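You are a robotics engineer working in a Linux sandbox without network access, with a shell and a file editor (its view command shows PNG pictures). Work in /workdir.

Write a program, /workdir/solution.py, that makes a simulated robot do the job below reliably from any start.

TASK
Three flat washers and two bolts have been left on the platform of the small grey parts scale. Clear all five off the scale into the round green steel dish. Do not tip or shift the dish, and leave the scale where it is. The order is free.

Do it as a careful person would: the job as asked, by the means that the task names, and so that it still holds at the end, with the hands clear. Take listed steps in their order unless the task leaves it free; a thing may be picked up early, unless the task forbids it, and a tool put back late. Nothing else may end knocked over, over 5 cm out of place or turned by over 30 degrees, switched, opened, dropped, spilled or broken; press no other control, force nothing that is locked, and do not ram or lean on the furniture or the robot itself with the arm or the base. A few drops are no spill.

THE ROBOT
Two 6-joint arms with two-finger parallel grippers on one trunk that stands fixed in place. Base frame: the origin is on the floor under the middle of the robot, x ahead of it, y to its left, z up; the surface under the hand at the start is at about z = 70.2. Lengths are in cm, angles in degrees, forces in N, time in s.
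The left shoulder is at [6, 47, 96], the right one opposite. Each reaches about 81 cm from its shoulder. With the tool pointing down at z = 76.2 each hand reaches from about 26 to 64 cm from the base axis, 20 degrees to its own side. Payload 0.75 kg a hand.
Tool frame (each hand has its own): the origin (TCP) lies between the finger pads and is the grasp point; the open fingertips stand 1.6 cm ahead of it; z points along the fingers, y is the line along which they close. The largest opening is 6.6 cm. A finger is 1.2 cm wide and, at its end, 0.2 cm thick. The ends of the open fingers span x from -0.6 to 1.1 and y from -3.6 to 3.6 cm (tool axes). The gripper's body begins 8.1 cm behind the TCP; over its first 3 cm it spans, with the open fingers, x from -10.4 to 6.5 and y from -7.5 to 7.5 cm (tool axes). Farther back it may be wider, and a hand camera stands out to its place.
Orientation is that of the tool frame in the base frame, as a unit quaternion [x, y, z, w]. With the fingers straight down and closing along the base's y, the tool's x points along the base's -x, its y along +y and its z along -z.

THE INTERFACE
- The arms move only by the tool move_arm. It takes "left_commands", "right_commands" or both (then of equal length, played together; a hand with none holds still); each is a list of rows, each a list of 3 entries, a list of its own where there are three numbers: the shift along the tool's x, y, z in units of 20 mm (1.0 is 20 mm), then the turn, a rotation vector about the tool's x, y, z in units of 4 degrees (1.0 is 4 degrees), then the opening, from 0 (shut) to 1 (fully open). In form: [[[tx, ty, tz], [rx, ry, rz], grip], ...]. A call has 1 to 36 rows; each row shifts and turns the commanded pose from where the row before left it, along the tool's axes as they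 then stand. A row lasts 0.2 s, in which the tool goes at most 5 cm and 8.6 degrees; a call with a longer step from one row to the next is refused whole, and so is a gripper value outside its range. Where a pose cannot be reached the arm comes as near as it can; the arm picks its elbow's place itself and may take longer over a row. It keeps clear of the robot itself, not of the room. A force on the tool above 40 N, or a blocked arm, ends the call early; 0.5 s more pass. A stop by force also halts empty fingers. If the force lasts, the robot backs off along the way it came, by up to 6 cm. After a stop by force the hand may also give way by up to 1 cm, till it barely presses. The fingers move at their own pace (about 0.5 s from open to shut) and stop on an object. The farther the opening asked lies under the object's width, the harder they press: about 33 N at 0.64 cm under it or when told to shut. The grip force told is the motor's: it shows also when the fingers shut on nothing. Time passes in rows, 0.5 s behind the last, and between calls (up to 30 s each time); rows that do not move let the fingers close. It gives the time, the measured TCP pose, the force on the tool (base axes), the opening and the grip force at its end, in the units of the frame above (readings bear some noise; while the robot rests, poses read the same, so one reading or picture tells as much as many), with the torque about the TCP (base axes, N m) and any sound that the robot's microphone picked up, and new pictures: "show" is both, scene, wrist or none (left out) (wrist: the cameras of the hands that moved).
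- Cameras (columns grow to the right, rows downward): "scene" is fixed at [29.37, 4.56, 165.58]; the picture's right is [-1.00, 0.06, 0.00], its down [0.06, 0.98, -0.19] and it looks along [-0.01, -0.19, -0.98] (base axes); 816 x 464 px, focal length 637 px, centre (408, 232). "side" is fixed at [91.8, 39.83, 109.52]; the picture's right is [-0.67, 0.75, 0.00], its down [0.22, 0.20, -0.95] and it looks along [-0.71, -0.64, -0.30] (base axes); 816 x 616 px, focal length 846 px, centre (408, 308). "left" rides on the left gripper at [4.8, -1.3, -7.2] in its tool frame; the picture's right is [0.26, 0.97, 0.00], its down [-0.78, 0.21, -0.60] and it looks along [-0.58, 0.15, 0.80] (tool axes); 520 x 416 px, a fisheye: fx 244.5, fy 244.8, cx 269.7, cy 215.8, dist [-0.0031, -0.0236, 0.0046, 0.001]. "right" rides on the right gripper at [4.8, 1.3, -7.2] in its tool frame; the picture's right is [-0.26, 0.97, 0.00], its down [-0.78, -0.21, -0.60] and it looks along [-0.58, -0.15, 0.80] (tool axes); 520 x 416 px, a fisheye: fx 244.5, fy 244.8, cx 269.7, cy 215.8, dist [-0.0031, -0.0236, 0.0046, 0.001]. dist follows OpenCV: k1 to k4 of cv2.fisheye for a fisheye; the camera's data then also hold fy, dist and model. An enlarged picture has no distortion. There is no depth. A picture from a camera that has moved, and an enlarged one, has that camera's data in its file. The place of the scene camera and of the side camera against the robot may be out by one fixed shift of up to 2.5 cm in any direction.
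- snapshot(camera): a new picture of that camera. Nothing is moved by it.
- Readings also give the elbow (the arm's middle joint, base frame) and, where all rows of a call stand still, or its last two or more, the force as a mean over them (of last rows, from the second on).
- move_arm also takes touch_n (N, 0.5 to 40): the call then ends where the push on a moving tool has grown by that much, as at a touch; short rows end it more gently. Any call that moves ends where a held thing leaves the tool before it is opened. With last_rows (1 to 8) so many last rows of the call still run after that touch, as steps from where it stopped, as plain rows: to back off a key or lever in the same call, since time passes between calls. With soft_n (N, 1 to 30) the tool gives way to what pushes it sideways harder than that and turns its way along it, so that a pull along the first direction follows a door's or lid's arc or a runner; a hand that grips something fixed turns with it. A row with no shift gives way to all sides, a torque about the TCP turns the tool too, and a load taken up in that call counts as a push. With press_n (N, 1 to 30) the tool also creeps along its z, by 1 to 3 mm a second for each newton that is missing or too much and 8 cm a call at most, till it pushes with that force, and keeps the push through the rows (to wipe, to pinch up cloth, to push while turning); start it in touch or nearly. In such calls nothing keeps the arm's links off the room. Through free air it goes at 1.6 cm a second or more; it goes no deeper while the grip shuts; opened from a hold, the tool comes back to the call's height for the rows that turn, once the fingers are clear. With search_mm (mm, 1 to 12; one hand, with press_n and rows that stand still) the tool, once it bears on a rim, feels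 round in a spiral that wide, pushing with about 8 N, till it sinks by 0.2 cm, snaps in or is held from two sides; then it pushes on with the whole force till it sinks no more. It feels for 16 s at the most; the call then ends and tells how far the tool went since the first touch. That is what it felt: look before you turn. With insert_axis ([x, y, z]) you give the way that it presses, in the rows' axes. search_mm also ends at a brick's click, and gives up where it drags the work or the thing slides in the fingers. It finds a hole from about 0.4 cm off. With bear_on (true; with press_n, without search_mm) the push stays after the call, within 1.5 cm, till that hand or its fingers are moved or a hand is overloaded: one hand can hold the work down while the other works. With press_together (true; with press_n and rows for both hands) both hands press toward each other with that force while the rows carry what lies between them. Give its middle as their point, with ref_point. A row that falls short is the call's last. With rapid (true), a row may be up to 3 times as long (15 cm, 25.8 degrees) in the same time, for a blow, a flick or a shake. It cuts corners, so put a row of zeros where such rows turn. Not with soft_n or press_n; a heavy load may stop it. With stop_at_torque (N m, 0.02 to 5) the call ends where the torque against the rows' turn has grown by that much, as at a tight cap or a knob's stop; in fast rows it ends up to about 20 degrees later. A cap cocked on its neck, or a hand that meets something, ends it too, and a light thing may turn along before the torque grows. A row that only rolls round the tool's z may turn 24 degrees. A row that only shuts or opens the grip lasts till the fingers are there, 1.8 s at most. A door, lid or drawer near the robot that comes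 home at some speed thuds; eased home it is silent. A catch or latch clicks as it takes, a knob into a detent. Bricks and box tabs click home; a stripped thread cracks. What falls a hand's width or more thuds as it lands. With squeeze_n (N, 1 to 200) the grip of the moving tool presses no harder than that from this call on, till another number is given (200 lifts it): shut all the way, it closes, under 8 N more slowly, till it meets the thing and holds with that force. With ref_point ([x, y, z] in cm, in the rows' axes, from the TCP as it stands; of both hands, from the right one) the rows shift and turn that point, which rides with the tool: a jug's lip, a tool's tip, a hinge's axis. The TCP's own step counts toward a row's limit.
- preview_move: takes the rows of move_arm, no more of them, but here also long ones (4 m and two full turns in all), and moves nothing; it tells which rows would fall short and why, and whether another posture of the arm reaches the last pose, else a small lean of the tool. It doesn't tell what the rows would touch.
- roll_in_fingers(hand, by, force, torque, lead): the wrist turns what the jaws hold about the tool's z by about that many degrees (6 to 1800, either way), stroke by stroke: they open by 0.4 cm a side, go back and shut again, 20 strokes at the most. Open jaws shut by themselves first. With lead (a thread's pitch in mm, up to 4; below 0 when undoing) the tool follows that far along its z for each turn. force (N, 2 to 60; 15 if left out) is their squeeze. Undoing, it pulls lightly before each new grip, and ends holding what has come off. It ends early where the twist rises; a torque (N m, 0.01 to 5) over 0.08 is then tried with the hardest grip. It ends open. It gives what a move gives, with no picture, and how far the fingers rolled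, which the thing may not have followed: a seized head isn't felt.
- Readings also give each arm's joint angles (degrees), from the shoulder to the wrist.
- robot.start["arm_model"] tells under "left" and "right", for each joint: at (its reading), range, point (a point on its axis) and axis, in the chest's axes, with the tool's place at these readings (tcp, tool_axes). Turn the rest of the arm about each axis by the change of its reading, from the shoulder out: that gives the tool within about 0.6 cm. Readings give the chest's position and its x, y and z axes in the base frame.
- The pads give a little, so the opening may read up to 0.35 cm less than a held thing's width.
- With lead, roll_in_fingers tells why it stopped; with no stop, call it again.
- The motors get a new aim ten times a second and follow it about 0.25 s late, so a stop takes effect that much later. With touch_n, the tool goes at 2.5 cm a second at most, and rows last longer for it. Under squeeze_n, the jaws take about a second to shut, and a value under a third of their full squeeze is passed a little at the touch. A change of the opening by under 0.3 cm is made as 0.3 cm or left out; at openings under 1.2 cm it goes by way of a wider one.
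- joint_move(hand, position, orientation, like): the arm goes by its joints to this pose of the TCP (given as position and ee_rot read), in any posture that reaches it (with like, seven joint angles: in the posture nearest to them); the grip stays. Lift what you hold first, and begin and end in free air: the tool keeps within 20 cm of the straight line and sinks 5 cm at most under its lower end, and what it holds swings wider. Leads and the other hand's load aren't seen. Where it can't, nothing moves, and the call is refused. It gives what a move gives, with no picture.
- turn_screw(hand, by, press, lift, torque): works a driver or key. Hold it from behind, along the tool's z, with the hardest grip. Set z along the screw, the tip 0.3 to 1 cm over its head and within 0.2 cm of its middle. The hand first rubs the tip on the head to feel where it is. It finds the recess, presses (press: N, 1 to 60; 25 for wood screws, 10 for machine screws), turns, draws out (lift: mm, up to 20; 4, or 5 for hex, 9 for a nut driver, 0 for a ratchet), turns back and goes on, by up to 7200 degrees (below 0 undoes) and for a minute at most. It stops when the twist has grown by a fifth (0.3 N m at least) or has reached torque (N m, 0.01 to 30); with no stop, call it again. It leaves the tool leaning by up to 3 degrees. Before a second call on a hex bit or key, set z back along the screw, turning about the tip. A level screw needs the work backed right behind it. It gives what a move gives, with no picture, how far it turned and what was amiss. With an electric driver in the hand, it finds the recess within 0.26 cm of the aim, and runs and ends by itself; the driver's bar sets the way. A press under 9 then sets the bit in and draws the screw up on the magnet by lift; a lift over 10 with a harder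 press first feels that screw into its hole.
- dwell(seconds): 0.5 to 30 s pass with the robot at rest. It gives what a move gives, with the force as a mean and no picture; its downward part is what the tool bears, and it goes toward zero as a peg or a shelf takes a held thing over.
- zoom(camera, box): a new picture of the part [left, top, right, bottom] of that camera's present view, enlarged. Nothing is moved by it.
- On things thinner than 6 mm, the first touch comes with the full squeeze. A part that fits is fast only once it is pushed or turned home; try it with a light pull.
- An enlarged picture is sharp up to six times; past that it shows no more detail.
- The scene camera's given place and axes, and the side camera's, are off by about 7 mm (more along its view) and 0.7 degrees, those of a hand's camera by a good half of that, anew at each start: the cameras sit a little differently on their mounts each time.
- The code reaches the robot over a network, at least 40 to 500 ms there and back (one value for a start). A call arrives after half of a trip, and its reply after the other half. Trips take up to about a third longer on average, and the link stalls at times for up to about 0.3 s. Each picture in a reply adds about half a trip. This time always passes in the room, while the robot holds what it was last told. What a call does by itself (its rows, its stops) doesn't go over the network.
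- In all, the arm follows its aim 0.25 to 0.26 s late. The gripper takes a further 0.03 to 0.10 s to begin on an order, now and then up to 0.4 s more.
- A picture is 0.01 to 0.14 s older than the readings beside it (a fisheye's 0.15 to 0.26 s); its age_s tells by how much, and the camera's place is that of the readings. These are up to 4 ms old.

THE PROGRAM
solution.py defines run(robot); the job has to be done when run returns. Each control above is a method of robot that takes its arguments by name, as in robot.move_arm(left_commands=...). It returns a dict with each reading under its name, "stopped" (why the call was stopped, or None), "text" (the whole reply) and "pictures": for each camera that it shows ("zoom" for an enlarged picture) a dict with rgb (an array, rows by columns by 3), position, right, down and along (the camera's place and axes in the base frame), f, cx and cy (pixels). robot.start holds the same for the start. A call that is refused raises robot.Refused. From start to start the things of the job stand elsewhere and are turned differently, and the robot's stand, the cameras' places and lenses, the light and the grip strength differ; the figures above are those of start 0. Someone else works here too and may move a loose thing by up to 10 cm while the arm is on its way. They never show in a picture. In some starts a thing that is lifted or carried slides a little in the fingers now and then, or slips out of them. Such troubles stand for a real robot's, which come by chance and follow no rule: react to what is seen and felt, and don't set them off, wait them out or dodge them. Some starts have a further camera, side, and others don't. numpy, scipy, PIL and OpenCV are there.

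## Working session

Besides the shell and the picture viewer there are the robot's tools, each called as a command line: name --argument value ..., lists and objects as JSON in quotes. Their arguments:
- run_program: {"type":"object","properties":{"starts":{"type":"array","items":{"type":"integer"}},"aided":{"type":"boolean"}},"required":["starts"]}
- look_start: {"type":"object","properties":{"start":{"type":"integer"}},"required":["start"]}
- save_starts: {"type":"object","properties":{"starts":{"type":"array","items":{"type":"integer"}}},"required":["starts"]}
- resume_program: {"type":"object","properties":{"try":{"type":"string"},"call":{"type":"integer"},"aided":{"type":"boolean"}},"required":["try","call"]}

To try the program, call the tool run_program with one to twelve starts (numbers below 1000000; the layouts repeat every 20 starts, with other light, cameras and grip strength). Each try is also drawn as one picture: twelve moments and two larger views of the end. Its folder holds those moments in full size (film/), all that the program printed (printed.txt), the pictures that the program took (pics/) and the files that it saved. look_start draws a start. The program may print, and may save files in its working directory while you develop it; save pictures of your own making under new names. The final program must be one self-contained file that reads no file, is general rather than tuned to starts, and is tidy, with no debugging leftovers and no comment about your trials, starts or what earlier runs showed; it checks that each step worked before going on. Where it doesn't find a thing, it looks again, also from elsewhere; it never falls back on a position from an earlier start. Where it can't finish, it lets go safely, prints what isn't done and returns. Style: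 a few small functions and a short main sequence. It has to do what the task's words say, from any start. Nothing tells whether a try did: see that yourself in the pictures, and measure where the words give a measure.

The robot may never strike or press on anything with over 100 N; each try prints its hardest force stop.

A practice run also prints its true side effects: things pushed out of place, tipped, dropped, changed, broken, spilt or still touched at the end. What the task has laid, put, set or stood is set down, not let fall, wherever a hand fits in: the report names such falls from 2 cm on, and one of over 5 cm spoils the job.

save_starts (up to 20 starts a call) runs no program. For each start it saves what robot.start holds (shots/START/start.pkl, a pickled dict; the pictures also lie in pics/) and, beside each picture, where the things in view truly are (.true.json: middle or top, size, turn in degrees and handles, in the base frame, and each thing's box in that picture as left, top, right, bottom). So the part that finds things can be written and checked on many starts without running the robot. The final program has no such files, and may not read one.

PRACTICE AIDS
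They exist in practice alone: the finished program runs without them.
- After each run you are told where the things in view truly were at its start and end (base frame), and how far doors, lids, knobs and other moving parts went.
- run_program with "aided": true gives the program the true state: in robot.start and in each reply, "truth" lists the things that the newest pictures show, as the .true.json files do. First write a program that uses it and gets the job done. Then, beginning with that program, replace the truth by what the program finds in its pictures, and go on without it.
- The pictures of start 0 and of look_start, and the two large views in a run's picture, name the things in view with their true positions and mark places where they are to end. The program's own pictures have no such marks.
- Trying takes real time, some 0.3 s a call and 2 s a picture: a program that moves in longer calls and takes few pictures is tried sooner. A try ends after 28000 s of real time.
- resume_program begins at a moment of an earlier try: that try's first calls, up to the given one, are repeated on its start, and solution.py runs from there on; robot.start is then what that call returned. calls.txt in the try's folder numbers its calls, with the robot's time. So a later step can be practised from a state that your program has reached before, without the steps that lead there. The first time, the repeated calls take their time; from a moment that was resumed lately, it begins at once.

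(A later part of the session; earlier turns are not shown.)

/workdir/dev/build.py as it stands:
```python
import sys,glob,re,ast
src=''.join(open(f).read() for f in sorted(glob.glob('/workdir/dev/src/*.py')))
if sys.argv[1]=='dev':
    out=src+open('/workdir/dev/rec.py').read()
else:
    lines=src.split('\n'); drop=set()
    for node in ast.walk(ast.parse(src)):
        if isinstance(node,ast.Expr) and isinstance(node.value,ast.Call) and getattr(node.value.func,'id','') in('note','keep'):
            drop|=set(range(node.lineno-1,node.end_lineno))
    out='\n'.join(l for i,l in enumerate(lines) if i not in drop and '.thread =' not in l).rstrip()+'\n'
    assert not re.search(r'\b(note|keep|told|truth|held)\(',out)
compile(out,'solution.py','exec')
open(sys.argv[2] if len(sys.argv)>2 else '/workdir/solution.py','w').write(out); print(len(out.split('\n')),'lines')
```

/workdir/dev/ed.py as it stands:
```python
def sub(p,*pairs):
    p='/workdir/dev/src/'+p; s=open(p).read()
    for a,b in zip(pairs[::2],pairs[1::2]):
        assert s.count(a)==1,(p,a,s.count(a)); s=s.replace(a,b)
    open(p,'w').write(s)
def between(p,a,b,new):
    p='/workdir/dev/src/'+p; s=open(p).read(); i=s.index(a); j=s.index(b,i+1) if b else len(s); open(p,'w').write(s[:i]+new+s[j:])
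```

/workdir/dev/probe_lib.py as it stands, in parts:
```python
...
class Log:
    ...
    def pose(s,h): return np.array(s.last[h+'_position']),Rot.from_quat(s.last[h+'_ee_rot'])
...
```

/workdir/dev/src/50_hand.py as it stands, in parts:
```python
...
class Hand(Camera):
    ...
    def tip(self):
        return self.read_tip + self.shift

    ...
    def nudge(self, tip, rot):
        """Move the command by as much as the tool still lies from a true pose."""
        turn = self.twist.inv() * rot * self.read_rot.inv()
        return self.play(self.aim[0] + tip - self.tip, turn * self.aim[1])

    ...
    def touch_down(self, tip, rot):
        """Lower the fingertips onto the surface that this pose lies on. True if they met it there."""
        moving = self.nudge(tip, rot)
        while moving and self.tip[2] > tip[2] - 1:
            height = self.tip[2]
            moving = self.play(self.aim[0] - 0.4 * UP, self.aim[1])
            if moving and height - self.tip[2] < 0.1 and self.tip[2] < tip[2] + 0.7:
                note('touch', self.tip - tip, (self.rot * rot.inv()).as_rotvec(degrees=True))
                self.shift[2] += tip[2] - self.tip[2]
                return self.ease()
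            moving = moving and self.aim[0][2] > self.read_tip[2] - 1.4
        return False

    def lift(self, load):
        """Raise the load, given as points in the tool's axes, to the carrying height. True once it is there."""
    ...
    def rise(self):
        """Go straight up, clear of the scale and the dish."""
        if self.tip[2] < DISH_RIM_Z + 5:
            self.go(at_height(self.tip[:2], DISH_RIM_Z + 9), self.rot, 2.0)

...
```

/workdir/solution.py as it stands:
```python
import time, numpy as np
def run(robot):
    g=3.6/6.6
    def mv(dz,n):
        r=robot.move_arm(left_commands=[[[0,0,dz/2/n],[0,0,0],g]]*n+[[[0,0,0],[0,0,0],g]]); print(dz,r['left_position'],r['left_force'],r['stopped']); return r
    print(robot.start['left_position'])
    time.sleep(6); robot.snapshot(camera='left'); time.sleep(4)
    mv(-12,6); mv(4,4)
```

```bash
cd /workdir/dev && python3 - <<'EOF'
from ed import *
sub('50_hand.py','''        """Lower the fingertips onto the surface that this pose lies on. True if they met it there."""
        moving = self.nudge(tip, rot)
''','''        """Lower the fingertips the last centimetre to this pose. True if they met a surface there; else back off."""
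        moving = self.tip[2] < tip[2] + 1.75 and self.nudge(tip, rot)
''','''self.read_tip[2] - 1.4
        return False
''','''self.read_tip[2] - 1.4
        self.rise()
        return False
''')
EOF
python3 build.py final && awk 'length>120{print FILENAME": "FNR}' ../solution.py; python3 -m pyflakes ../solution.py 2>&1 | head; sed -n '/^def way_out/,/^def load_of/p;/^# -* the job/,$p' ../solution.py
```

```text
1077 lines
python3.13: No module named pyflakes
def way_out(place, part):
    """The short pull that leaves a washer the most room from the scale and the dish."""
    spots = ring(part.xy, 1.5)
    room = np.minimum(place.scale.distance(spots), distance(spots, place.dish) - DISH_RADIUS - 1)
    return spots[room.argmax()] - part.xy


def plan_hook(place, hand, part, pull):
    """A tilted pose that has the lowest corner of the wide open fingers in a washer's hole, with room to pull."""
    _, lean, roll, rots = all_postures(hand.bearing(part.xy) + np.arange(-100, 101, 10),
                                       [-24, -18, 18, 24, 30, 36], np.arange(-30, 31, 3))
    offsets = swept(rots, fingers(FULL_OPENING))
    tips = at_height(part.xy + pull / 5, part.z) - offsets[np.arange(len(rots)), offsets[..., 2].argmin(-1)]
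    room = np.minimum(*[place.clearance(tips[:, None] + offsets + way, part.z, []) for way in (0, at_height(pull, 0))])
    cost = np.hypot(lean, roll) + 90 * np.maximum(0.8 - room, 0)
    return cheapest(hand, tips, rots, np.where((room > 0.15) & (np.abs(roll) > 5), cost, np.inf))


def load_of(part, tip, rot):
# ---------------------------------------------------------------- the job

def next_part(place):
    """The part to fetch next, washers first, and the others in sight; None when no look shows one."""
    for parts in place.search():
        fresh = [part for part in parts if len(place.tries_at(part)) < 4]
        if fresh:
            part = min(fresh, key=lambda part: (len(place.tries_at(part)), part.kind == "bolt", -part.score))
            return part, [other for other in parts if other is not part]
    return None, []


def look_again(place, hand, part, half=5.0):
    """The part as the hand sees it now, or None if it isn't there, and its neighbours."""
    seen = place.parts_seen(hand, part.xy, part.z, half)
    same = [other for other in seen if other.kind == part.kind and distance(other.xy, part.xy) < 1.5
            and angle_between(other.yaw, part.yaw, 180) < 15]
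    found = max(same, key=lambda other: other.score, default=None)
    return found, [other for other in seen if other is not found]


def check_washer(place, hand, part):
    """A last look from close by: the washer, as it was if the fingers hide it, or None if it has moved."""
    if part.kind != "washer":
        return part
    found, others = look_again(place, hand, part, 3.0)
    return found if found or others else part


def close_in(place, hand, part, rot, shift):
    """Stand the open fingers on either side of the part, looking on the way. Gives the part, or None."""
    hand.opening = OPENINGS[part.kind]
    if not hand.go(grasp_tip(part, rot) + shift + 8 * UP, rot):
        return None
    hand.find_itself(place.bench)
    part = look_again(place, hand, part)[0] or part
    if not hand.go(grasp_tip(part, rot) + shift + 3.5 * UP, rot):
        return None
    part = look_again(place, hand, part)[0]
    if part is None or not hand.nudge(grasp_tip(part, rot) + shift + UP, rot):
        return None
    part = check_washer(place, hand, part)
    if part is None or not hand.touch_down(grasp_tip(part, rot) + shift, rot):
        return None
    return check_washer(place, hand, part)


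def well_seated(hand, part, miss):
    """Whether fingers that stand so far from their aim would still close well on the part."""
    along, across, _ = np.abs(hand.rot.inv().apply(miss))
    return part.kind == "bolt" or (along < 0.05 + 0.55 * washer_seat(hand.rot)[1] and across < 0.45)


def choose_grasp(place, part, others):
    """The better hand's plan, made anew after a look from above, and the part as seen then."""
    plans = [plan for hand in place.hands if (plan := plan_grasp(place, hand, part, others))]
    if not plans:
        return None, part
    hand = min(plans, key=lambda plan: effort(place, part, plan)).hand
    place.hover(hand, part.xy, part.z)
    seen, neighbours = look_again(place, hand, part, 9.0)
    return plan_grasp(place, hand, seen or part, others + neighbours), seen or part


def grasp(place, part, others):
    """Close a hand on the part. Gives the hand and the part as it was last seen, or None if that failed."""
    plan, part = choose_grasp(place, part, others)
    place.tries.append((part.xy, plan))
    if plan is None:
        return None
    hand, shift = plan.hand, plan.tip - grasp_tip(part, plan.rot)
    allowance = -0.45 * plan.rot.apply(UP)[:2]    # leaning fingers slide on a little as they touch down
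    for _ in range(4):
        part = close_in(place, hand, part, plan.rot, shift + at_height(allowance, 0))
        if part is None:
            break
        miss = grasp_tip(part, hand.rot) + shift - hand.tip
        if well_seated(hand, part, miss):
            if hand.grip(0) and -0.4 < hand.width - HELD_WIDTHS[part.kind] < 0.05:
                return hand, part
            hand.grip(OPENINGS[part.kind])
            break
        allowance += np.clip(miss[:2] / 2, -0.2, 0.2)
    return None


def hook_out(place, part):
    """Drag a washer away from the platform's edge by its hole, so that the fingers can get around it."""
    pull = way_out(place, part)
    plans = [plan for hand in place.hands if (plan := plan_hook(place, hand, part, pull))]
    if not plans:
        return
    plan = min(plans, key=lambda plan: plan.cost)
    hand, rot = plan.hand, plan.rot
    place.hover(hand, part.xy, part.z)
    seen = look_again(place, hand, part, 9.0)[0] or part
    tip, hand.opening = plan.tip + at_height(seen.xy - part.xy, 0), FULL_OPENING
    if hand.go(tip + 7 * UP, rot):
        hand.find_itself(place.bench)
        if all(hand.nudge(tip + height * UP, rot) for height in (3.5, 2.3, 1)) and hand.touch_down(tip, rot):
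            hand.nudge(tip + at_height(pull, -0.4), rot)


def release(hand, tip, rot):
    """Lower the load to this pose, let go and rise. True if the hand got there still holding it."""
    arrived = hand.go(tip + 1.0 * UP, rot, 1.0) and hand.nudge(tip, rot) and hand.ease() and hand.loaded
    hand.grip(max(hand.width + RELEASE_GAP, 1.5))
    hand.rise()
    hand.grip(FULL_OPENING)
    return arrived


def over_dish(place, hand, part, load):
    """Carry the load over the dish and see that the dish is there. Gives the pose for the release, or None."""
    for _ in range(3):
        plan, expected = plan_release(place, hand, part, load, hand.rot), place.dish
        if plan is None or not hand.carry(load, plan.tip[:2], plan.rot) or not hand.loaded:
            break
        hand.find_itself(place.bench)
        if place.find_dish(hand):
            if distance(place.dish, expected) < 1:
                return plan.tip + at_height(place.dish - expected, 0), plan.rot
        elif not place.find_dish(place.scene):
            break
    return None


def deliver(place, hand, part):
    """Take the held part into the dish; if that can't be done, put it back where it lay."""
    tip, rot = hand.tip, hand.rot
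    load = load_of(part, tip, rot)
    pose = over_dish(place, hand, part, load)
    if pose:
        arrived = release(hand, *pose)
        if arrived and place.find_dish(hand) and place.floor_at(pose[0][:2]) == DISH_FLOOR_Z:
            place.delivered[part.kind] += 1
        place.look_into_dish(hand)
    elif hand.loaded:
        hand.carry(load, tip[:2], rot)
        release(hand, tip + 0.3 * UP, rot)
    else:
        place.park_hands()
        place.look_into_dish(place.scene)


def run(robot):
    place = Workplace(robot)
    for _ in range(24):
        if not place.find_scale_and_dish():
            print("The scale or the dish could not be found.")
            break
        part, others = next_part(place)
        if part is None:
            break
        held_part = grasp(place, part, others)
        if held_part:
            deliver(place, *held_part)
        elif part.kind == "washer" and part.z == BENCH_Z and place.scale.distance(part.xy) < 1.5:
            hook_out(place, part)
    place.park_hands()
    for kind, count in place.missing().items():
        print(f"Not done: {count} of the {WANTED[kind]} {kind}s not seen in the dish.")
```

run_program --starts '[6000,6001,6002,6003,6004,6005,6006,6007,6008,6009]'

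```text
start 6000: the program ran to its end; ended at 305 s after 245 calls; force stops 0; side effects: none; picture: runs/040_start6000/film.png
truly, at the start (base frame, cm): bolt middle [51.8, -2.7, 72.9], turned 9.0 degrees; washer dish middle [30.1, -0.8, 72.0], turned -113.0 degrees; bolt middle [53.0, -10.6, 72.9], turned 9.0 degrees; washer middle [44.7, -2.7, 72.1], turned -81.0 degrees; washer middle [45.5, -7.7, 72.1], turned -81.0 degrees; washer middle [46.2, -12.6, 72.1], turned -81.0 degrees; parts scale middle [50.7, -8.9, 71.1], turned 9.0 degrees; fuel bottle cap middle [65.0, -35.0, 88.6], turned -90.0 degrees; parts scale tare button middle [57.4, -16.6, 72.1], slid to -0.0 (shut 0.0, open 0.2); fuel bottle middle [65.0, -35.0, 79.7], turned -90.0 degrees; spark plugs carton middle [61.5, 22.5, 72.9], turned -99.0 degrees; funnel middle [67.0, -49.0, 75.2], turned -90.0 degrees
truly, at the end (base frame, cm): bolt middle [30.4, -0.6, 71.8], turned 14.0 degrees; washer dish middle [30.1, -0.8, 72.0], turned -113.0 degrees; bolt middle [32.1, -2.2, 71.3], turned 22.0 degrees; washer middle [31.2, -0.8, 70.7], turned -83.0 degrees; washer middle [30.6, 0.3, 71.0], turned -67.0 degrees; washer middle [28.8, -1.4, 70.7], turned -74.0 degrees; parts scale middle [50.7, -8.9, 71.1], turned 9.0 degrees; rubber mallet middle [44.4, 60.3, 73.2], turned -126.0 degrees; fuel bottle cap middle [65.0, -35.0, 88.6], turned -90.0 degrees; crimper jaws middle [53.3, 63.9, 72.8], turned to -0.0 degrees (shut 0.0, open 6.0); right tool box latch middle [61.8, 38.8, 76.4], turned to 0.0 degrees (shut 0.0, open 60.0); fuel bottle middle [65.0, -35.0, 79.7], turned -90.0 degrees; left tool box latch middle [61.0, 66.8, 76.4], turned to 0.0 degrees (shut 0.0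, open 60.0)
truly, parts that move: parts scale tare button slides from 0 (shut) to 2 (open) mm: -0 at the start, -0 to -0 on the way, -0 at the end; right tool box latch turns from 0 (shut) to 60 (open) degrees: 0 at the start, 0 to 0 on the way, 0 at the end; left tool box latch turns from 0 (shut) to 60 (open) degrees: 0 at the start, 0 to 0 on the way, 0 at the end; crimper jaws turns from 0 (shut) to 6 (open) degrees: -0 at the start, -0 to -0 on the way, -0 at the end; crimper anvil slides from 0 (shut) to 11 (open) mm: -0 at the start, -0 to -0 on the way, -0 at the end

start 6001: the program ran to its end; ended at 402 s after 245 calls; force stops 0; side effects: none; picture: runs/040_start6001/film.png
truly, at the start (base frame, cm): bolt middle [47.1, -2.0, 72.9], turned 51.0 degrees; washer dish middle [25.5, 8.3, 72.0], turned -72.0 degrees; bolt middle [53.3, -7.0, 72.9], turned 51.0 degrees; washer middle [41.9, -6.8, 72.1], turned -39.0 degrees; washer middle [45.8, -10.0, 72.1], turned -39.0 degrees; washer middle [49.7, -13.1, 72.1], turned -39.0 degrees; parts scale middle [50.5, -7.3, 71.1], turned 51.0 degrees; fuel bottle cap middle [60.0, -40.0, 88.6], turned -90.0 degrees; spark plugs carton middle [56.5, 17.5, 72.9], turned -99.0 degrees; fuel bottle middle [60.0, -40.0, 79.7], turned -90.0 degrees; right tool box latch middle [56.8, 33.8, 76.4], turned to 0.0 degrees (shut 0.0, open 60.0); parts scale tare button middle [60.6, -8.4, 72.1], slid to -0.0 (shut 0.0, open 0.2); funnel middle [62.0, -54.0, 75.2], turned -90.0 degrees
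truly, at the end (base frame, cm): bolt middle [26.9, 8.9, 71.4], turned 46.0 degrees; washer dish middle [25.4, 8.0, 72.0], turned -72.0 degrees; bolt middle [25.5, 8.8, 72.3], turned -19.0 degrees; washer middle [25.4, 9.7, 70.7], turned -90.0 degrees; washer middle [23.3, 7.9, 70.7], turned -65.0 degrees; washer middle [27.2, 7.9, 70.7], turned -49.0 degrees; parts scale middle [50.5, -7.3, 71.1], turned 51.0 degrees; crimper anvil middle [51.9, 59.4, 81.9], slid to -0.0 (shut 0.0, open 1.1); fuel bottle cap middle [60.0, -40.0, 88.6], turned -90.0 degrees; rubber mallet middle [39.4, 55.3, 73.2], turned -126.0 degrees; crimper jaws middle [48.3, 58.9, 72.8], turned to -0.0 degrees (shut 0.0, open 6.0); fuel bottle middle [60.0, -40.0, 79.7], turned -90.0 degrees; left tool box latch middle [56.0, 61.7, 76.4], turned to 0.0 degrees (shut 0.0, open 60.0); corner bead crimper middle [49.5, 73.4, 74.6], turned -82.0 degrees; funnel middle [62.0, -54.0, 75.2], turned -90.0 degrees; tool box lid middle [69.3, 48.0, 79.9], turned to -0.0 degrees (shut 0.0, open 100.0)
truly, parts that move: right tool box latch turns from 0 (shut) to 60 (open) degrees: 0 at the start, 0 to 0 on the way, 0 at the end; parts scale tare button slides from 0 (shut) to 2 (open) mm: -0 at the start, -0 to -0 on the way, -0 at the end; crimper anvil slides from 0 (shut) to 11 (open) mm: -0 at the start, -0 to -0 on the way, -0 at the end; crimper jaws turns from 0 (shut) to 6 (open) degrees: -0 at the start, -0 to -0 on the way, -0 at the end; left tool box latch turns from 0 (shut) to 60 (open) degrees: 0 at the start, 0 to 0 on the way, 0 at the end; tool box lid turns from 0 (shut) to 100 (open) degrees: -0 at the start, -0 to -0 on the way, -0 at the end

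start 6002: the program ran to its end; ended at 358 s after 243 calls; force stops 0; side effects: none; picture: runs/040_start6002/film.png
truly, at the start (base frame, cm): bolt middle [51.5, -9.7, 72.9], turned 10.0 degrees; washer dish middle [26.1, 4.7, 72.0], turned 78.0 degrees; bolt middle [52.9, -17.6, 72.9], turned 10.0 degrees; washer middle [44.5, -10.0, 72.1], turned -80.0 degrees; washer middle [45.3, -14.9, 72.1], turned -80.0 degrees; washer middle [46.2, -19.8, 72.1], turned -80.0 degrees; parts scale middle [50.6, -16.0, 71.1], turned 10.0 degrees; fuel bottle cap middle [60.0, -40.0, 88.6], turned -90.0 degrees; fuel bottle middle [60.0, -40.0, 79.7], turned -90.0 degrees; parts scale tare button middle [57.5, -23.5, 72.1], slid to -0.0 (shut 0.0, open 0.2); spark plugs carton middle [56.5, 17.5, 72.9], turned -99.0 degrees; funnel middle [62.0, -54.0, 75.2], turned -90.0 degrees; right tool box latch middle [56.8, 33.8, 76.4], turned to 0.0 degrees (shut 0.0, open 60.0)
truly, at the end (base frame, cm): bolt middle [25.6, 8.3, 71.2], turned 16.0 degrees; washer dish middle [26.1, 4.7, 72.0], turned 78.0 degrees; bolt middle [27.4, 3.9, 71.7], turned 5.0 degrees; washer middle [25.2, 4.2, 70.9], turned -112.0 degrees; washer middle [27.3, 4.5, 70.7], turned -79.0 degrees; washer middle [26.1, 6.2, 71.0], turned -79.0 degrees; parts scale middle [50.7, -16.1, 71.1], turned 10.0 degrees; crimper anvil middle [51.8, 59.4, 81.9], slid to -0.0 (shut 0.0, open 1.1); fuel bottle cap middle [60.0, -40.0, 88.6], turned -90.0 degrees; rubber mallet middle [39.4, 55.3, 73.2], turned -126.0 degrees; crimper jaws middle [48.3, 58.9, 72.8], turned to -0.0 degrees (shut 0.0, open 6.0); left tool box latch middle [56.0, 61.8, 76.4], turned to 0.0 degrees (shut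 0.0, open 60.0); right tool box latch middle [56.8, 33.8, 76.4], turned to 0.0 degrees (shut 0.0, open 60.0); fuel bottle middle [60.0, -40.0, 79.7], turned -90.0 degrees; corner bead crimper middle [49.5, 73.4, 74.6], turned -82.0 degrees; funnel middle [62.0, -54.0, 75.2], turned -90.0 degrees
truly, parts that move: parts scale tare button slides from 0 (shut) to 2 (open) mm: -0 at the start, -0 to -0 on the way, -0 at the end; right tool box latch turns from 0 (shut) to 60 (open) degrees: 0 at the start, 0 to 0 on the way, 0 at the end; crimper anvil slides from 0 (shut) to 11 (open) mm: -0 at the start, -0 to -0 on the way, -0 at the end; crimper jaws turns from 0 (shut) to 6 (open) degrees: -0 at the start, -0 to -0 on the way, -0 at the end; left tool box latch turns from 0 (shut) to 60 (open) degrees: 0 at the start, 0 to 0 on the way, 0 at the end; tool box lid turns from 0 (shut) to 100 (open) degrees: -0 at the start, -0 to -0 on the way, -0 at the end

start 6003: the program ran to its end; ended at 559 s after 367 calls; force stops 0; side effects: none; picture: runs/040_start6003/film.png
truly, at the start (base frame, cm): bolt middle [52.7, -4.4, 72.9], turned 50.0 degrees; washer dish middle [32.2, 3.1, 72.0], turned -130.0 degrees; bolt middle [58.9, -9.4, 72.9], turned 50.0 degrees; washer middle [47.5, -9.1, 72.1], turned -40.0 degrees; washer middle [51.4, -12.3, 72.1], turned -40.0 degrees; washer middle [55.2, -15.5, 72.1], turned -40.0 degrees; parts scale middle [56.1, -9.7, 71.1], turned 50.0 degrees; fuel bottle cap middle [65.0, -35.0, 88.6], turned -90.0 degrees; fuel bottle middle [65.0, -35.0, 79.7], turned -90.0 degrees; parts scale tare button middle [66.2, -10.9, 72.1], slid to -0.0 (shut 0.0, open 0.2); spark plugs carton middle [61.5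, 22.5, 72.9], turned -99.0 degrees; funnel middle [67.0, -49.0, 75.2], turned -90.0 degrees
truly, at the end (base frame, cm): bolt middle [31.1, 5.0, 71.6], turned 39.0 degrees; washer dish middle [32.2, 3.1, 72.0], turned -130.0 degrees; bolt middle [34.1, 3.4, 71.4], turned 51.0 degrees; washer middle [33.3, 3.1, 70.7], turned -34.0 degrees; washer middle [31.3, 4.6, 70.7], turned 32.0 degrees; washer middle [30.5, 2.0, 70.7], turned -40.0 degrees; parts scale middle [56.1, -9.7, 71.1], turned 50.0 degrees; crimper anvil middle [56.9, 64.4, 81.9], slid to -0.0 (shut 0.0, open 1.1); rubber mallet middle [44.4, 60.3, 73.2], turned -126.0 degrees; fuel bottle cap middle [65.0, -35.0, 88.6], turned -90.0 degrees; crimper jaws middle [53.3, 63.9, 72.8], turned to -0.0 degrees (shut 0.0, open 6.0); right tool box latch middle [61.8, 38.8, 76.4], turned to 0.0 degrees (shut 0.0, open 60.0); fuel bottle middle [65.0, -35.0, 79.7], turned -90.0 degrees; left tool box latch middle [61.0, 66.7, 76.4], turned to 0.0 degrees (shut 0.0, open 60.0); hose clips carton middle [61.5, -65.5, 73.7], turned -76.0 degrees; funnel middle [67.0, -49.0, 75.2], turned -90.0 degrees
truly, parts that move: parts scale tare button slides from 0 (shut) to 2 (open) mm: -0 at the start, -0 to -0 on the way, -0 at the end; crimper anvil slides from 0 (shut) to 11 (open) mm: -0 at the start, -0 to -0 on the way, -0 at the end; crimper jaws turns from 0 (shut) to 6 (open) degrees: -0 at the start, -0 to -0 on the way, -0 at the end; right tool box latch turns from 0 (shut) to 60 (open) degrees: 0 at the start, 0 to 0 on the way, 0 at the end; left tool box latch turns from 0 (shut) to 60 (open) degrees: 0 at the start, 0 to 0 on the way, 0 at the end

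start 6004: the program ran to its end; ended at 328 s after 249 calls; force stops 0; side effects: none; picture: runs/040_start6004/film.png
truly, at the start (base frame, cm): bolt middle [47.6, -4.1, 72.9], turned 61.0 degrees; washer dish middle [26.1, -4.6, 72.0], turned 163.0 degrees; bolt middle [54.6, -7.9, 72.9], turned 61.0 degrees; washer middle [43.4, -9.8, 72.1], turned -29.0 degrees; washer middle [47.8, -12.1, 72.1], turned -29.0 degrees; washer middle [52.2, -14.5, 72.1], turned -29.0 degrees; parts scale middle [51.9, -8.7, 71.1], turned 61.0 degrees; fuel bottle cap middle [60.0, -35.0, 88.6], turned -90.0 degrees; fuel bottle middle [60.0, -35.0, 79.7], turned -90.0 degrees; parts scale tare button middle [62.1, -8.0, 72.1], slid to -0.0 (shut 0.0, open 0.2); funnel middle [62.0, -49.0, 75.2], turned -90.0 degrees; spark plugs carton middle [56.5, 22.5, 72.9], turned -99.0 degrees; right tool box latch middle [56.8, 38.8, 76.4], turned to 0.0 degrees (shut 0.0, open 60.0)
truly, at the end (base frame, cm): bolt middle [27.8, -3.9, 71.8], turned 63.0 degrees; washer dish middle [26.1, -4.6, 72.0], turned 163.0 degrees; bolt middle [23.4, -3.9, 71.4], turned 75.0 degrees; washer middle [25.2, -6.3, 70.7], turned -39.0 degrees; washer middle [27.1, -4.8, 71.0], turned -34.0 degrees; washer middle [27.5, -4.4, 70.7], turned -29.0 degrees; parts scale middle [51.9, -8.7, 71.1], turned 62.0 degrees; fuel bottle cap middle [60.0, -35.0, 88.6], turned -90.0 degrees; rubber mallet middle [39.4, 60.3, 73.2], turned -126.0 degrees; right tool box latch middle [56.8, 38.8, 76.4], turned to 0.0 degrees (shut 0.0, open 60.0); crimper jaws middle [48.3, 63.9, 72.8], turned to -0.0 degrees (shut 0.0, open 6.0); fuel bottle middle [60.0, -35.0, 79.7], turned -90.0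 degrees; left tool box latch middle [56.0, 66.8, 76.4], turned to 0.0 degrees (shut 0.0, open 60.0); funnel middle [62.0, -49.0, 75.2], turned -90.0 degrees; hose clips carton middle [56.5, -65.5, 73.7], turned -76.0 degrees; corner bead crimper middle [49.5, 78.4, 74.6], turned -82.0 degrees
truly, parts that move: parts scale tare button slides from 0 (shut) to 2 (open) mm: -0 at the start, -0 to -0 on the way, -0 at the end; right tool box latch turns from 0 (shut) to 60 (open) degrees: 0 at the start, 0 to 0 on the way, 0 at the end; crimper jaws turns from 0 (shut) to 6 (open) degrees: -0 at the start, -0 to -0 on the way, -0 at the end; left tool box latch turns from 0 (shut) to 60 (open) degrees: 0 at the start, 0 to 0 on the way, 0 at the end; tool box lid turns from 0 (shut) to 100 (open) degrees: -0 at the start, -0 to -0 on the way, -0 at the end; crimper anvil slides from 0 (shut) to 11 (open) mm: -0 at the start, -0 to -0 on the way, -0 at the end

start 6005: the program ran to its end; ended at 357 s after 242 calls; force stops 0; side effects: none; picture: runs/040_start6005/film.png
truly, at the start (base frame, cm): bolt middle [48.4, 5.2, 72.9], turned 30.0 degrees; washer dish middle [25.2, 3.1, 72.0], turned 158.0 degrees; bolt middle [52.3, -1.7, 72.9], turned 30.0 degrees; washer middle [41.8, 2.6, 72.1], turned -60.0 degrees; washer middle [44.3, -1.7, 72.1], turned -60.0 degrees; washer middle [46.8, -6.1, 72.1], turned -60.0 degrees; parts scale middle [49.6, -1.0, 71.1], turned 30.0 degrees; fuel bottle cap middle [60.0, -35.0, 88.6], turned -90.0 degrees; parts scale tare button middle [58.6, -5.7, 72.1], slid to -0.0 (shut 0.0, open 0.2); spark plugs carton middle [56.5, 22.5, 72.9], turned -99.0 degrees; fuel bottle middle [60.0, -35.0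, 79.7], turned -90.0 degrees; right tool box latch middle [56.8, 38.8, 76.4], turned to 0.0 degrees (shut 0.0, open 60.0)
truly, at the end (base frame, cm): bolt middle [25.2, 2.0, 71.5], turned -5.0 degrees; washer dish middle [25.2, 3.1, 72.0], turned 158.0 degrees; bolt middle [27.2, 4.0, 71.8], turned 138.0 degrees; washer middle [25.9, 3.9, 71.0], turned -49.0 degrees; washer middle [24.3, 1.5, 70.7], turned -70.0 degrees; washer middle [26.2, 3.2, 70.7], turned -67.0 degrees; parts scale middle [49.6, -1.0, 71.1], turned 30.0 degrees; fuel bottle cap middle [60.0, -35.0, 88.6], turned -90.0 degrees; crimper anvil middle [51.8, 64.4, 81.9], slid to -0.0 (shut 0.0, open 1.1); rubber mallet middle [39.4, 60.3, 73.2], turned -126.0 degrees; right tool box latch middle [56.8, 38.8, 76.4], turned to 0.0 degrees (shut 0.0, open 60.0); crimper jaws middle [48.3, 63.9, 72.8], turned to -0.0 degrees (shut 0.0, open 6.0); fuel bottle middle [60.0, -35.0, 79.7], turned -90.0 degrees; hose clips carton middle [56.5, -65.5, 73.7], turned -76.0 degrees; left tool box latch middle [56.0, 66.8, 76.4], turned to 0.0 degrees (shut 0.0, open 60.0); funnel middle [62.0, -49.0, 75.2], turned -90.0 degrees
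truly, parts that move: parts scale tare button slides from 0 (shut) to 2 (open) mm: -0 at the start, -0 to -0 on the way, -0 at the end; right tool box latch turns from 0 (shut) to 60 (open) degrees: 0 at the start, 0 to 0 on the way, 0 at the end; crimper anvil slides from 0 (shut) to 11 (open) mm: -0 at the start, -0 to -0 on the way, -0 at the end; crimper jaws turns from 0 (shut) to 6 (open) degrees: -0 at the start, -0 to -0 on the way, -0 at the end; left tool box latch turns from 0 (shut) to 60 (open) degrees: 0 at the start, 0 to 0 on the way, 0 at the end; tool box lid turns from 0 (shut) to 100 (open) degrees: -0 at the start, -0 to -0 on the way, -0 at the end

start 6006: the program ran to its end; ended at 291 s after 229 calls; force stops 0; side effects: none; picture: runs/040_start6006/film.png
truly, at the start (base frame, cm): bolt middle [47.0, -6.0, 72.9], turned 14.0 degrees; washer dish middle [26.5, -11.0, 72.0], turned -99.0 degrees; bolt middle [49.0, -13.7, 72.9], turned 14.0 degrees; washer middle [40.0, -6.8, 72.1], turned -75.0 degrees; washer middle [41.3, -11.6, 72.1], turned -75.0 degrees; washer middle [42.5, -16.5, 72.1], turned -75.0 degrees; parts scale middle [46.6, -12.3, 71.1], turned 14.0 degrees; fuel bottle cap middle [60.0, -35.0, 88.6], turned -90.0 degrees; fuel bottle middle [60.0, -35.0, 79.7], turned -90.0 degrees; parts scale tare button middle [54.1, -19.2, 72.1], slid to -0.0 (shut 0.0, open 0.2); funnel middle [62.0, -49.0, 75.2], turned -90.0 degrees
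truly, at the end (base frame, cm): bolt middle [27.1, -10.1, 71.4], turned 3.0 degrees; washer dish middle [26.5, -11.0, 72.0], turned -99.0 degrees; bolt middle [27.0, -13.5, 71.5], turned 22.0 degrees; washer middle [25.1, -12.0, 70.7], turned -81.0 degrees; washer middle [26.2, -12.0, 71.0], turned -94.0 degrees; washer middle [27.6, -11.7, 70.7], turned -74.0 degrees; parts scale middle [46.6, -12.2, 71.1], turned 14.0 degrees; fuel bottle cap middle [60.0, -35.0, 88.6], turned -90.0 degrees; rubber mallet middle [39.4, 60.3, 73.2], turned -126.0 degrees; right tool box latch middle [56.8, 38.8, 76.4], turned to 0.0 degrees (shut 0.0, open 60.0); crimper jaws middle [48.3, 63.9, 72.8], turned to -0.0 degrees (shut 0.0, open 6.0); fuel bottle middle [60.0, -35.0, 79.7], turned -90.0 degrees; funnel middle [62.0, -49.0, 75.2], turned -90.0 degrees; hose clips carton middle [56.5, -65.5, 73.7], turned -76.0 degrees; corner bead crimper middle [49.5, 78.4, 74.6], turned -82.0 degrees; tool box lid middle [69.3, 53.1, 79.9], turned to -0.0 degrees (shut 0.0, open 100.0)
truly, parts that move: parts scale tare button slides from 0 (shut) to 2 (open) mm: -0 at the start, -0 to -0 on the way, -0 at the end; right tool box latch turns from 0 (shut) to 60 (open) degrees: 0 at the start, 0 to 0 on the way, 0 at the end; crimper jaws turns from 0 (shut) to 6 (open) degrees: -0 at the start, -0 to -0 on the way, -0 at the end; tool box lid turns from 0 (shut) to 100 (open) degrees: -0 at the start, -0 to -0 on the way, -0 at the end; crimper anvil slides from 0 (shut) to 11 (open) mm: -0 at the start, -0 to -0 on the way, -0 at the end; left tool box latch turns from 0 (shut) to 60 (open) degrees: 0 at the start, 0 to 0 on the way, 0 at the end

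start 6007: the program ran to its end; ended at 314 s after 252 calls; force stops 0; side effects: none; picture: runs/040_start6007/film.png
truly, at the start (base frame, cm): bolt middle [43.3, -14.4, 72.9], turned 3.0 degrees; washer dish middle [22.6, -13.1, 72.0], turned 110.0 degrees; bolt middle [43.7, -22.4, 72.9], turned 3.0 degrees; washer middle [36.2, -13.8, 72.1], turned -87.0 degrees; washer middle [36.5, -18.8, 72.1], turned -87.0 degrees; washer middle [36.8, -23.8, 72.1], turned -87.0 degrees; parts scale middle [41.6, -20.5, 71.1], turned 3.0 degrees; fuel bottle cap middle [55.0, -40.0, 88.6], turned -90.0 degrees; fuel bottle middle [55.0, -40.0, 79.7], turned -90.0 degrees; spark plugs carton middle [51.5, 17.5, 72.9], turned -99.0 degrees; parts scale tare button middle [47.5, -28.8, 72.1], slid to -0.0 (shut 0.0, open 0.2); funnel middle [57.0, -54.0, 75.2], turned -90.0 degrees; right tool box latch middle [51.8, 33.8, 76.4], turned to 0.0 degrees (shut 0.0, open 60.0); hose clips carton middle [51.5, -70.5, 73.7], turned -76.0 degrees
truly, at the end (base frame, cm): bolt middle [23.6, -11.6, 71.4], turned 9.0 degrees; washer dish middle [22.6, -13.1, 72.0], turned 110.0 degrees; bolt middle [23.3, -16.3, 71.3], turned -13.0 degrees; washer middle [24.5, -13.4, 70.9], turned -118.0 degrees; washer middle [22.2, -14.3, 70.9], turned -109.0 degrees; washer middle [22.6, -13.1, 70.7], turned -120.0 degrees; parts scale middle [41.6, -20.4, 71.1], turned 3.0 degrees; fuel bottle cap middle [55.0, -40.0, 88.6], turned -90.0 degrees; crimper anvil middle [46.9, 59.4, 81.9], slid to -0.0 (shut 0.0, open 1.1); rubber mallet middle [34.4, 55.3, 73.2], turned -126.0 degrees; crimper jaws middle [43.3, 58.9, 72.8], turned to -0.0 degrees (shut 0.0,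 open 6.0); fuel bottle middle [55.0, -40.0, 79.7], turned -90.0 degrees; right tool box latch middle [51.8, 33.8, 76.4], turned to 0.0 degrees (shut 0.0, open 60.0); parts scale tare button middle [47.5, -28.7, 72.1], slid to -0.0 (shut 0.0, open 0.2); funnel middle [57.0, -54.0, 75.2], turned -90.0 degrees; corner bead crimper middle [44.5, 73.4, 74.6], turned -82.0 degrees
truly, parts that move: parts scale tare button slides from 0 (shut) to 2 (open) mm: -0 at the start, -0 to -0 on the way, -0 at the end; right tool box latch turns from 0 (shut) to 60 (open) degrees: 0 at the start, 0 to 0 on the way, 0 at the end; crimper anvil slides from 0 (shut) to 11 (open) mm: -0 at the start, -0 to -0 on the way, -0 at the end; crimper jaws turns from 0 (shut) to 6 (open) degrees: -0 at the start, -0 to -0 on the way, -0 at the end; tool box lid turns from 0 (shut) to 100 (open) degrees: -0 at the start, -0 to -0 on the way, -0 at the end

start 6008: the program ran to its end; ended at 473 s after 292 calls; force stops 0; side effects: none; picture: runs/040_start6008/film.png
truly, at the start (base frame, cm): bolt middle [52.4, -4.5, 72.9], turned 61.0 degrees; washer dish middle [24.6, 7.2, 72.0], turned -99.0 degrees; bolt middle [59.4, -8.3, 72.9], turned 61.0 degrees; washer middle [48.2, -10.1, 72.1], turned -29.0 degrees; washer middle [52.5, -12.5, 72.1], turned -29.0 degrees; washer middle [56.9, -14.9, 72.1], turned -29.0 degrees; parts scale middle [56.7, -9.1, 71.1], turned 61.0 degrees; fuel bottle cap middle [60.0, -35.0, 88.6], turned -90.0 degrees; fuel bottle middle [60.0, -35.0, 79.7], turned -90.0 degrees; spark plugs carton middle [56.5, 22.5, 72.9], turned -99.0 degrees; parts scale tare button middle [66.9, -8.5, 72.1], slid to -0.0 (shut 0.0, open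 0.2); right tool box latch middle [56.8, 38.8, 76.4], turned to 0.0 degrees (shut 0.0, open 60.0)
truly, at the end (base frame, cm): bolt middle [26.3, 7.7, 71.5], turned 85.0 degrees; washer dish middle [24.6, 7.2, 72.0], turned -99.0 degrees; bolt middle [23.8, 8.1, 71.5], turned 85.0 degrees; washer middle [25.7, 7.1, 70.7], turned -45.0 degrees; washer middle [29.1, 6.2, 70.7], turned -29.0 degrees; washer middle [23.7, 5.6, 70.7], turned -57.0 degrees; parts scale middle [56.7, -9.1, 71.1], turned 61.0 degrees; crimper anvil middle [51.9, 64.4, 81.9], slid to -0.0 (shut 0.0, open 1.1); fuel bottle cap middle [60.0, -35.0, 88.6], turned -90.0 degrees; rubber mallet middle [39.4, 60.3, 73.2], turned -126.0 degrees; crimper jaws middle [48.3, 63.9, 72.8], turned to -0.0 degrees (shut 0.0, open 6.0); right tool box latch middle [56.8, 38.8, 76.4], turned to 0.0 degrees (shut 0.0, open 60.0); fuel bottle middle [60.0, -35.0, 79.7], turned -90.0 degrees; left tool box latch middle [56.0, 66.7, 76.4], turned to 0.0 degrees (shut 0.0, open 60.0); funnel middle [62.0, -49.0, 75.2], turned -90.0 degrees; hose clips carton middle [56.5, -65.5, 73.7], turned -76.0 degrees
truly, parts that move: parts scale tare button slides from 0 (shut) to 2 (open) mm: -0 at the start, -0 to -0 on the way, -0 at the end; right tool box latch turns from 0 (shut) to 60 (open) degrees: 0 at the start, 0 to 0 on the way, 0 at the end; crimper anvil slides from 0 (shut) to 11 (open) mm: -0 at the start, -0 to -0 on the way, -0 at the end; crimper jaws turns from 0 (shut) to 6 (open) degrees: -0 at the start, -0 to -0 on the way, -0 at the end; left tool box latch turns from 0 (shut) to 60 (open) degrees: 0 at the start, 0 to 0 on the way, 0 at the end; tool box lid turns from 0 (shut) to 100 (open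) degrees: -0 at the start, -0 to -0 on the way, -0 at the end
Not done: 1 of the 3 washers not seen in the dish.

start 6009: the program ran to its end; ended at 307 s after 241 calls; force stops 0; side effects: none; picture: runs/040_start6009/film.png
truly, at the start (base frame, cm): bolt middle [55.8, -0.7, 72.9], turned 16.0 degrees; washer dish middle [29.6, -14.0, 72.0], turned -127.0 degrees; bolt middle [58.0, -8.4, 72.9], turned 16.0 degrees; washer middle [48.8, -1.7, 72.1], turned -74.0 degrees; washer middle [50.1, -6.5, 72.1], turned -74.0 degrees; washer middle [51.5, -11.3, 72.1], turned -74.0 degrees; parts scale middle [55.5, -7.0, 71.1], turned 16.0 degrees; fuel bottle cap middle [60.0, -35.0, 88.6], turned -90.0 degrees; spark plugs carton middle [56.5, 22.5, 72.9], turned -99.0 degrees; fuel bottle middle [60.0, -35.0, 79.7], turned -90.0 degrees; parts scale tare button middle [63.2, -13.8, 72.1], slid to -0.0 (shut 0.0, open 0.2); right tool box latch middle [56.8, 38.8, 76.4], turned to 0.0 degrees (shut 0.0, open 60.0)
truly, at the end (base frame, cm): bolt middle [30.8, -13.8, 71.6], turned 19.0 degrees; washer dish middle [29.6, -14.0, 72.0], turned -127.0 degrees; bolt middle [30.0, -16.0, 71.5], turned 10.0 degrees; washer middle [30.5, -12.1, 70.9], turned -62.0 degrees; washer middle [28.4, -14.7, 70.7], turned -76.0 degrees; washer middle [30.8, -13.6, 70.7], turned -64.0 degrees; parts scale middle [55.6, -7.0, 71.1], turned 16.0 degrees; fuel bottle cap middle [60.0, -35.0, 88.6], turned -90.0 degrees; crimper anvil middle [51.9, 64.4, 81.9], slid to -0.0 (shut 0.0, open 1.1); rubber mallet middle [39.4, 60.3, 73.2], turned -126.0 degrees; crimper jaws middle [48.3, 63.9, 72.8], turned to -0.0 degrees (shut 0.0, open 6.0); fuel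 bottle middle [60.0, -35.0, 79.7], turned -90.0 degrees; hose clips carton middle [56.5, -65.5, 73.7], turned -76.0 degrees; funnel middle [62.0, -49.0, 75.2], turned -90.0 degrees; left tool box latch middle [56.0, 66.7, 76.4], turned to 0.0 degrees (shut 0.0, open 60.0); corner bead crimper middle [49.5, 78.4, 74.6], turned -82.0 degrees
truly, parts that move: parts scale tare button slides from 0 (shut) to 2 (open) mm: -0 at the start, -0 to -0 on the way, -0 at the end; right tool box latch turns from 0 (shut) to 60 (open) degrees: 0 at the start, 0 to 0 on the way, 0 at the end; crimper anvil slides from 0 (shut) to 11 (open) mm: -0 at the start, -0 to -0 on the way, -0 at the end; crimper jaws turns from 0 (shut) to 6 (open) degrees: -0 at the start, -0 to -0 on the way, -0 at the end; left tool box latch turns from 0 (shut) to 60 (open) degrees: 0 at the start, 0 to 0 on the way, 0 at the end; tool box lid turns from 0 (shut) to 100 (open) degrees: -0 at the start, -0 to -0 on the way, -0 at the end
```

```bash
cd /workdir/dev; cp ../solution.py /tmp/final_v2.py; python3 build.py dev; awk '{print $4}' ../runs/040_start6001/calls.txt | cut -c1 | tr -d '\n'; echo; ls ../runs/040_start6001/pics | tail -12 | tr '\n' ' '
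```

```text
1147 lines
mmszsszszppmzszpmszmzmzmmmzmpmmmmmmmmmmmmssmmmmmmszmmszszppppmszpmszmzmzmmmzmpmmmmmmmmmssmmmmmmszmmszszppppmszpmszmzmzmmmzmpmmmmmmmmmmmssmmmmmmszmmszszppppmszpmszmzmmmmmpmmmmmmmmmmssmmmmmmszmmszszppmszpmszmzmmmmmpmmmmmmmmmmmmssmmmmmmszmmszszmszm
274_scene.json 274_scene.png 275_zoom.json 275_zoom.png 276_scene.json 276_scene.png 277_zoom.json 277_zoom.png 279_right.json 279_right.png 280_zoom.json 280_zoom.png 
```

run_program --starts '[6001,6008]' --aided true

```text
start 6001: the program ran to its end; ended at 411 s after 271 calls; force stops 0; side effects: none; picture: runs/041_start6001/film.png
truly, at the start (base frame, cm): bolt middle [47.1, -2.0, 72.9], turned 51.0 degrees; washer dish middle [25.5, 8.3, 72.0], turned -72.0 degrees; bolt middle [53.3, -7.0, 72.9], turned 51.0 degrees; washer middle [41.9, -6.8, 72.1], turned -39.0 degrees; washer middle [45.8, -10.0, 72.1], turned -39.0 degrees; washer middle [49.7, -13.1, 72.1], turned -39.0 degrees; parts scale middle [50.5, -7.3, 71.1], turned 51.0 degrees; fuel bottle cap middle [60.0, -40.0, 88.6], turned -90.0 degrees; spark plugs carton middle [56.5, 17.5, 72.9], turned -99.0 degrees; fuel bottle middle [60.0, -40.0, 79.7], turned -90.0 degrees; right tool box latch middle [56.8, 33.8, 76.4], turned to 0.0 degrees (shut 0.0, open 60.0); parts scale tare button middle [60.6, -8.4, 72.1], slid to -0.0 (shut 0.0, open 0.2); funnel middle [62.0, -54.0, 75.2], turned -90.0 degrees
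truly, at the end (base frame, cm): bolt middle [27.2, 8.2, 71.8], turned 40.0 degrees; washer dish middle [25.5, 8.2, 72.0], turned -72.0 degrees; bolt middle [23.4, 10.2, 71.4], turned 34.0 degrees; washer middle [23.5, 8.0, 70.7], turned -75.0 degrees; washer middle [26.5, 7.9, 71.0], turned -52.0 degrees; washer middle [27.3, 7.9, 70.7], turned -48.0 degrees; parts scale middle [50.5, -7.3, 71.1], turned 51.0 degrees; crimper anvil middle [51.9, 59.4, 81.9], slid to -0.0 (shut 0.0, open 1.1); fuel bottle cap middle [60.0, -40.0, 88.6], turned -90.0 degrees; rubber mallet middle [39.4, 55.3, 73.2], turned -126.0 degrees; crimper jaws middle [48.3, 58.9, 72.8], turned to -0.0 degrees (shut 0.0, open 6.0); fuel bottle middle [60.0, -40.0, 79.7], turned -90.0 degrees; left tool box latch middle [56.0, 61.7, 76.4], turned to 0.0 degrees (shut 0.0, open 60.0); corner bead crimper middle [49.5, 73.4, 74.6], turned -82.0 degrees; funnel middle [62.0, -54.0, 75.2], turned -90.0 degrees; tool box lid middle [69.3, 48.0, 79.9], turned to -0.0 degrees (shut 0.0, open 100.0)
truly, parts that move: right tool box latch turns from 0 (shut) to 60 (open) degrees: 0 at the start, 0 to 0 on the way, 0 at the end; parts scale tare button slides from 0 (shut) to 2 (open) mm: -0 at the start, -0 to -0 on the way, -0 at the end; crimper anvil slides from 0 (shut) to 11 (open) mm: -0 at the start, -0 to -0 on the way, -0 at the end; crimper jaws turns from 0 (shut) to 6 (open) degrees: -0 at the start, -0 to -0 on the way, -0 at the end; left tool box latch turns from 0 (shut) to 60 (open) degrees: 0 at the start, 0 to 0 on the way, 0 at the end; tool box lid turns from 0 (shut) to 100 (open) degrees: -0 at the start, -0 to -0 on the way, -0 at the end

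start 6008: the program ran to its end; ended at 371 s after 278 calls; force stops 0; side effects: none; picture: runs/041_start6008/film.png
truly, at the start (base frame, cm): bolt middle [52.4, -4.5, 72.9], turned 61.0 degrees; washer dish middle [24.6, 7.2, 72.0], turned -99.0 degrees; bolt middle [59.4, -8.3, 72.9], turned 61.0 degrees; washer middle [48.2, -10.1, 72.1], turned -29.0 degrees; washer middle [52.5, -12.5, 72.1], turned -29.0 degrees; washer middle [56.9, -14.9, 72.1], turned -29.0 degrees; parts scale middle [56.7, -9.1, 71.1], turned 61.0 degrees; fuel bottle cap middle [60.0, -35.0, 88.6], turned -90.0 degrees; fuel bottle middle [60.0, -35.0, 79.7], turned -90.0 degrees; spark plugs carton middle [56.5, 22.5, 72.9], turned -99.0 degrees; parts scale tare button middle [66.9, -8.5, 72.1], slid to -0.0 (shut 0.0, open 0.2); right tool box latch middle [56.8, 38.8, 76.4], turned to 0.0 degrees (shut 0.0, open 60.0)
truly, at the end (base frame, cm): bolt middle [22.7, 7.5, 71.5], turned 83.0 degrees; washer dish middle [24.6, 7.2, 72.0], turned -99.0 degrees; bolt middle [25.0, 8.9, 71.9], turned 113.0 degrees; washer middle [25.5, 6.8, 70.7], turned -45.0 degrees; washer middle [25.6, 6.9, 71.2], turned -84.0 degrees; washer middle [25.5, 7.1, 71.0], turned -66.0 degrees; parts scale middle [56.7, -9.1, 71.1], turned 61.0 degrees; crimper anvil middle [51.9, 64.4, 81.9], slid to -0.0 (shut 0.0, open 1.1); fuel bottle cap middle [60.0, -35.0, 88.6], turned -90.0 degrees; rubber mallet middle [39.4, 60.3, 73.2], turned -126.0 degrees; right tool box latch middle [56.8, 38.8, 76.4], turned to 0.0 degrees (shut 0.0, open 60.0); crimper jaws middle [48.3, 63.9, 72.8], turned to -0.0 degrees (shut 0.0, open 6.0); fuel bottle middle [60.0, -35.0, 79.7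], turned -90.0 degrees; left tool box latch middle [56.0, 66.7, 76.4], turned to 0.0 degrees (shut 0.0, open 60.0); funnel middle [62.0, -49.0, 75.2], turned -90.0 degrees; hose clips carton middle [56.5, -65.5, 73.7], turned -76.0 degrees
truly, parts that move: parts scale tare button slides from 0 (shut) to 2 (open) mm: -0 at the start, -0 to -0 on the way, -0 at the end; right tool box latch turns from 0 (shut) to 60 (open) degrees: 0 at the start, 0 to 0 on the way, 0 at the end; crimper anvil slides from 0 (shut) to 11 (open) mm: -0 at the start, -0 to -0 on the way, -0 at the end; crimper jaws turns from 0 (shut) to 6 (open) degrees: -0 at the start, -0 to -0 on the way, -0 at the end; left tool box latch turns from 0 (shut) to 60 (open) degrees: 0 at the start, 0 to 0 on the way, 0 at the end; tool box lid turns from 0 (shut) to 100 (open) degrees: -0 at the start, -0 to -0 on the way, -0 at the end
```

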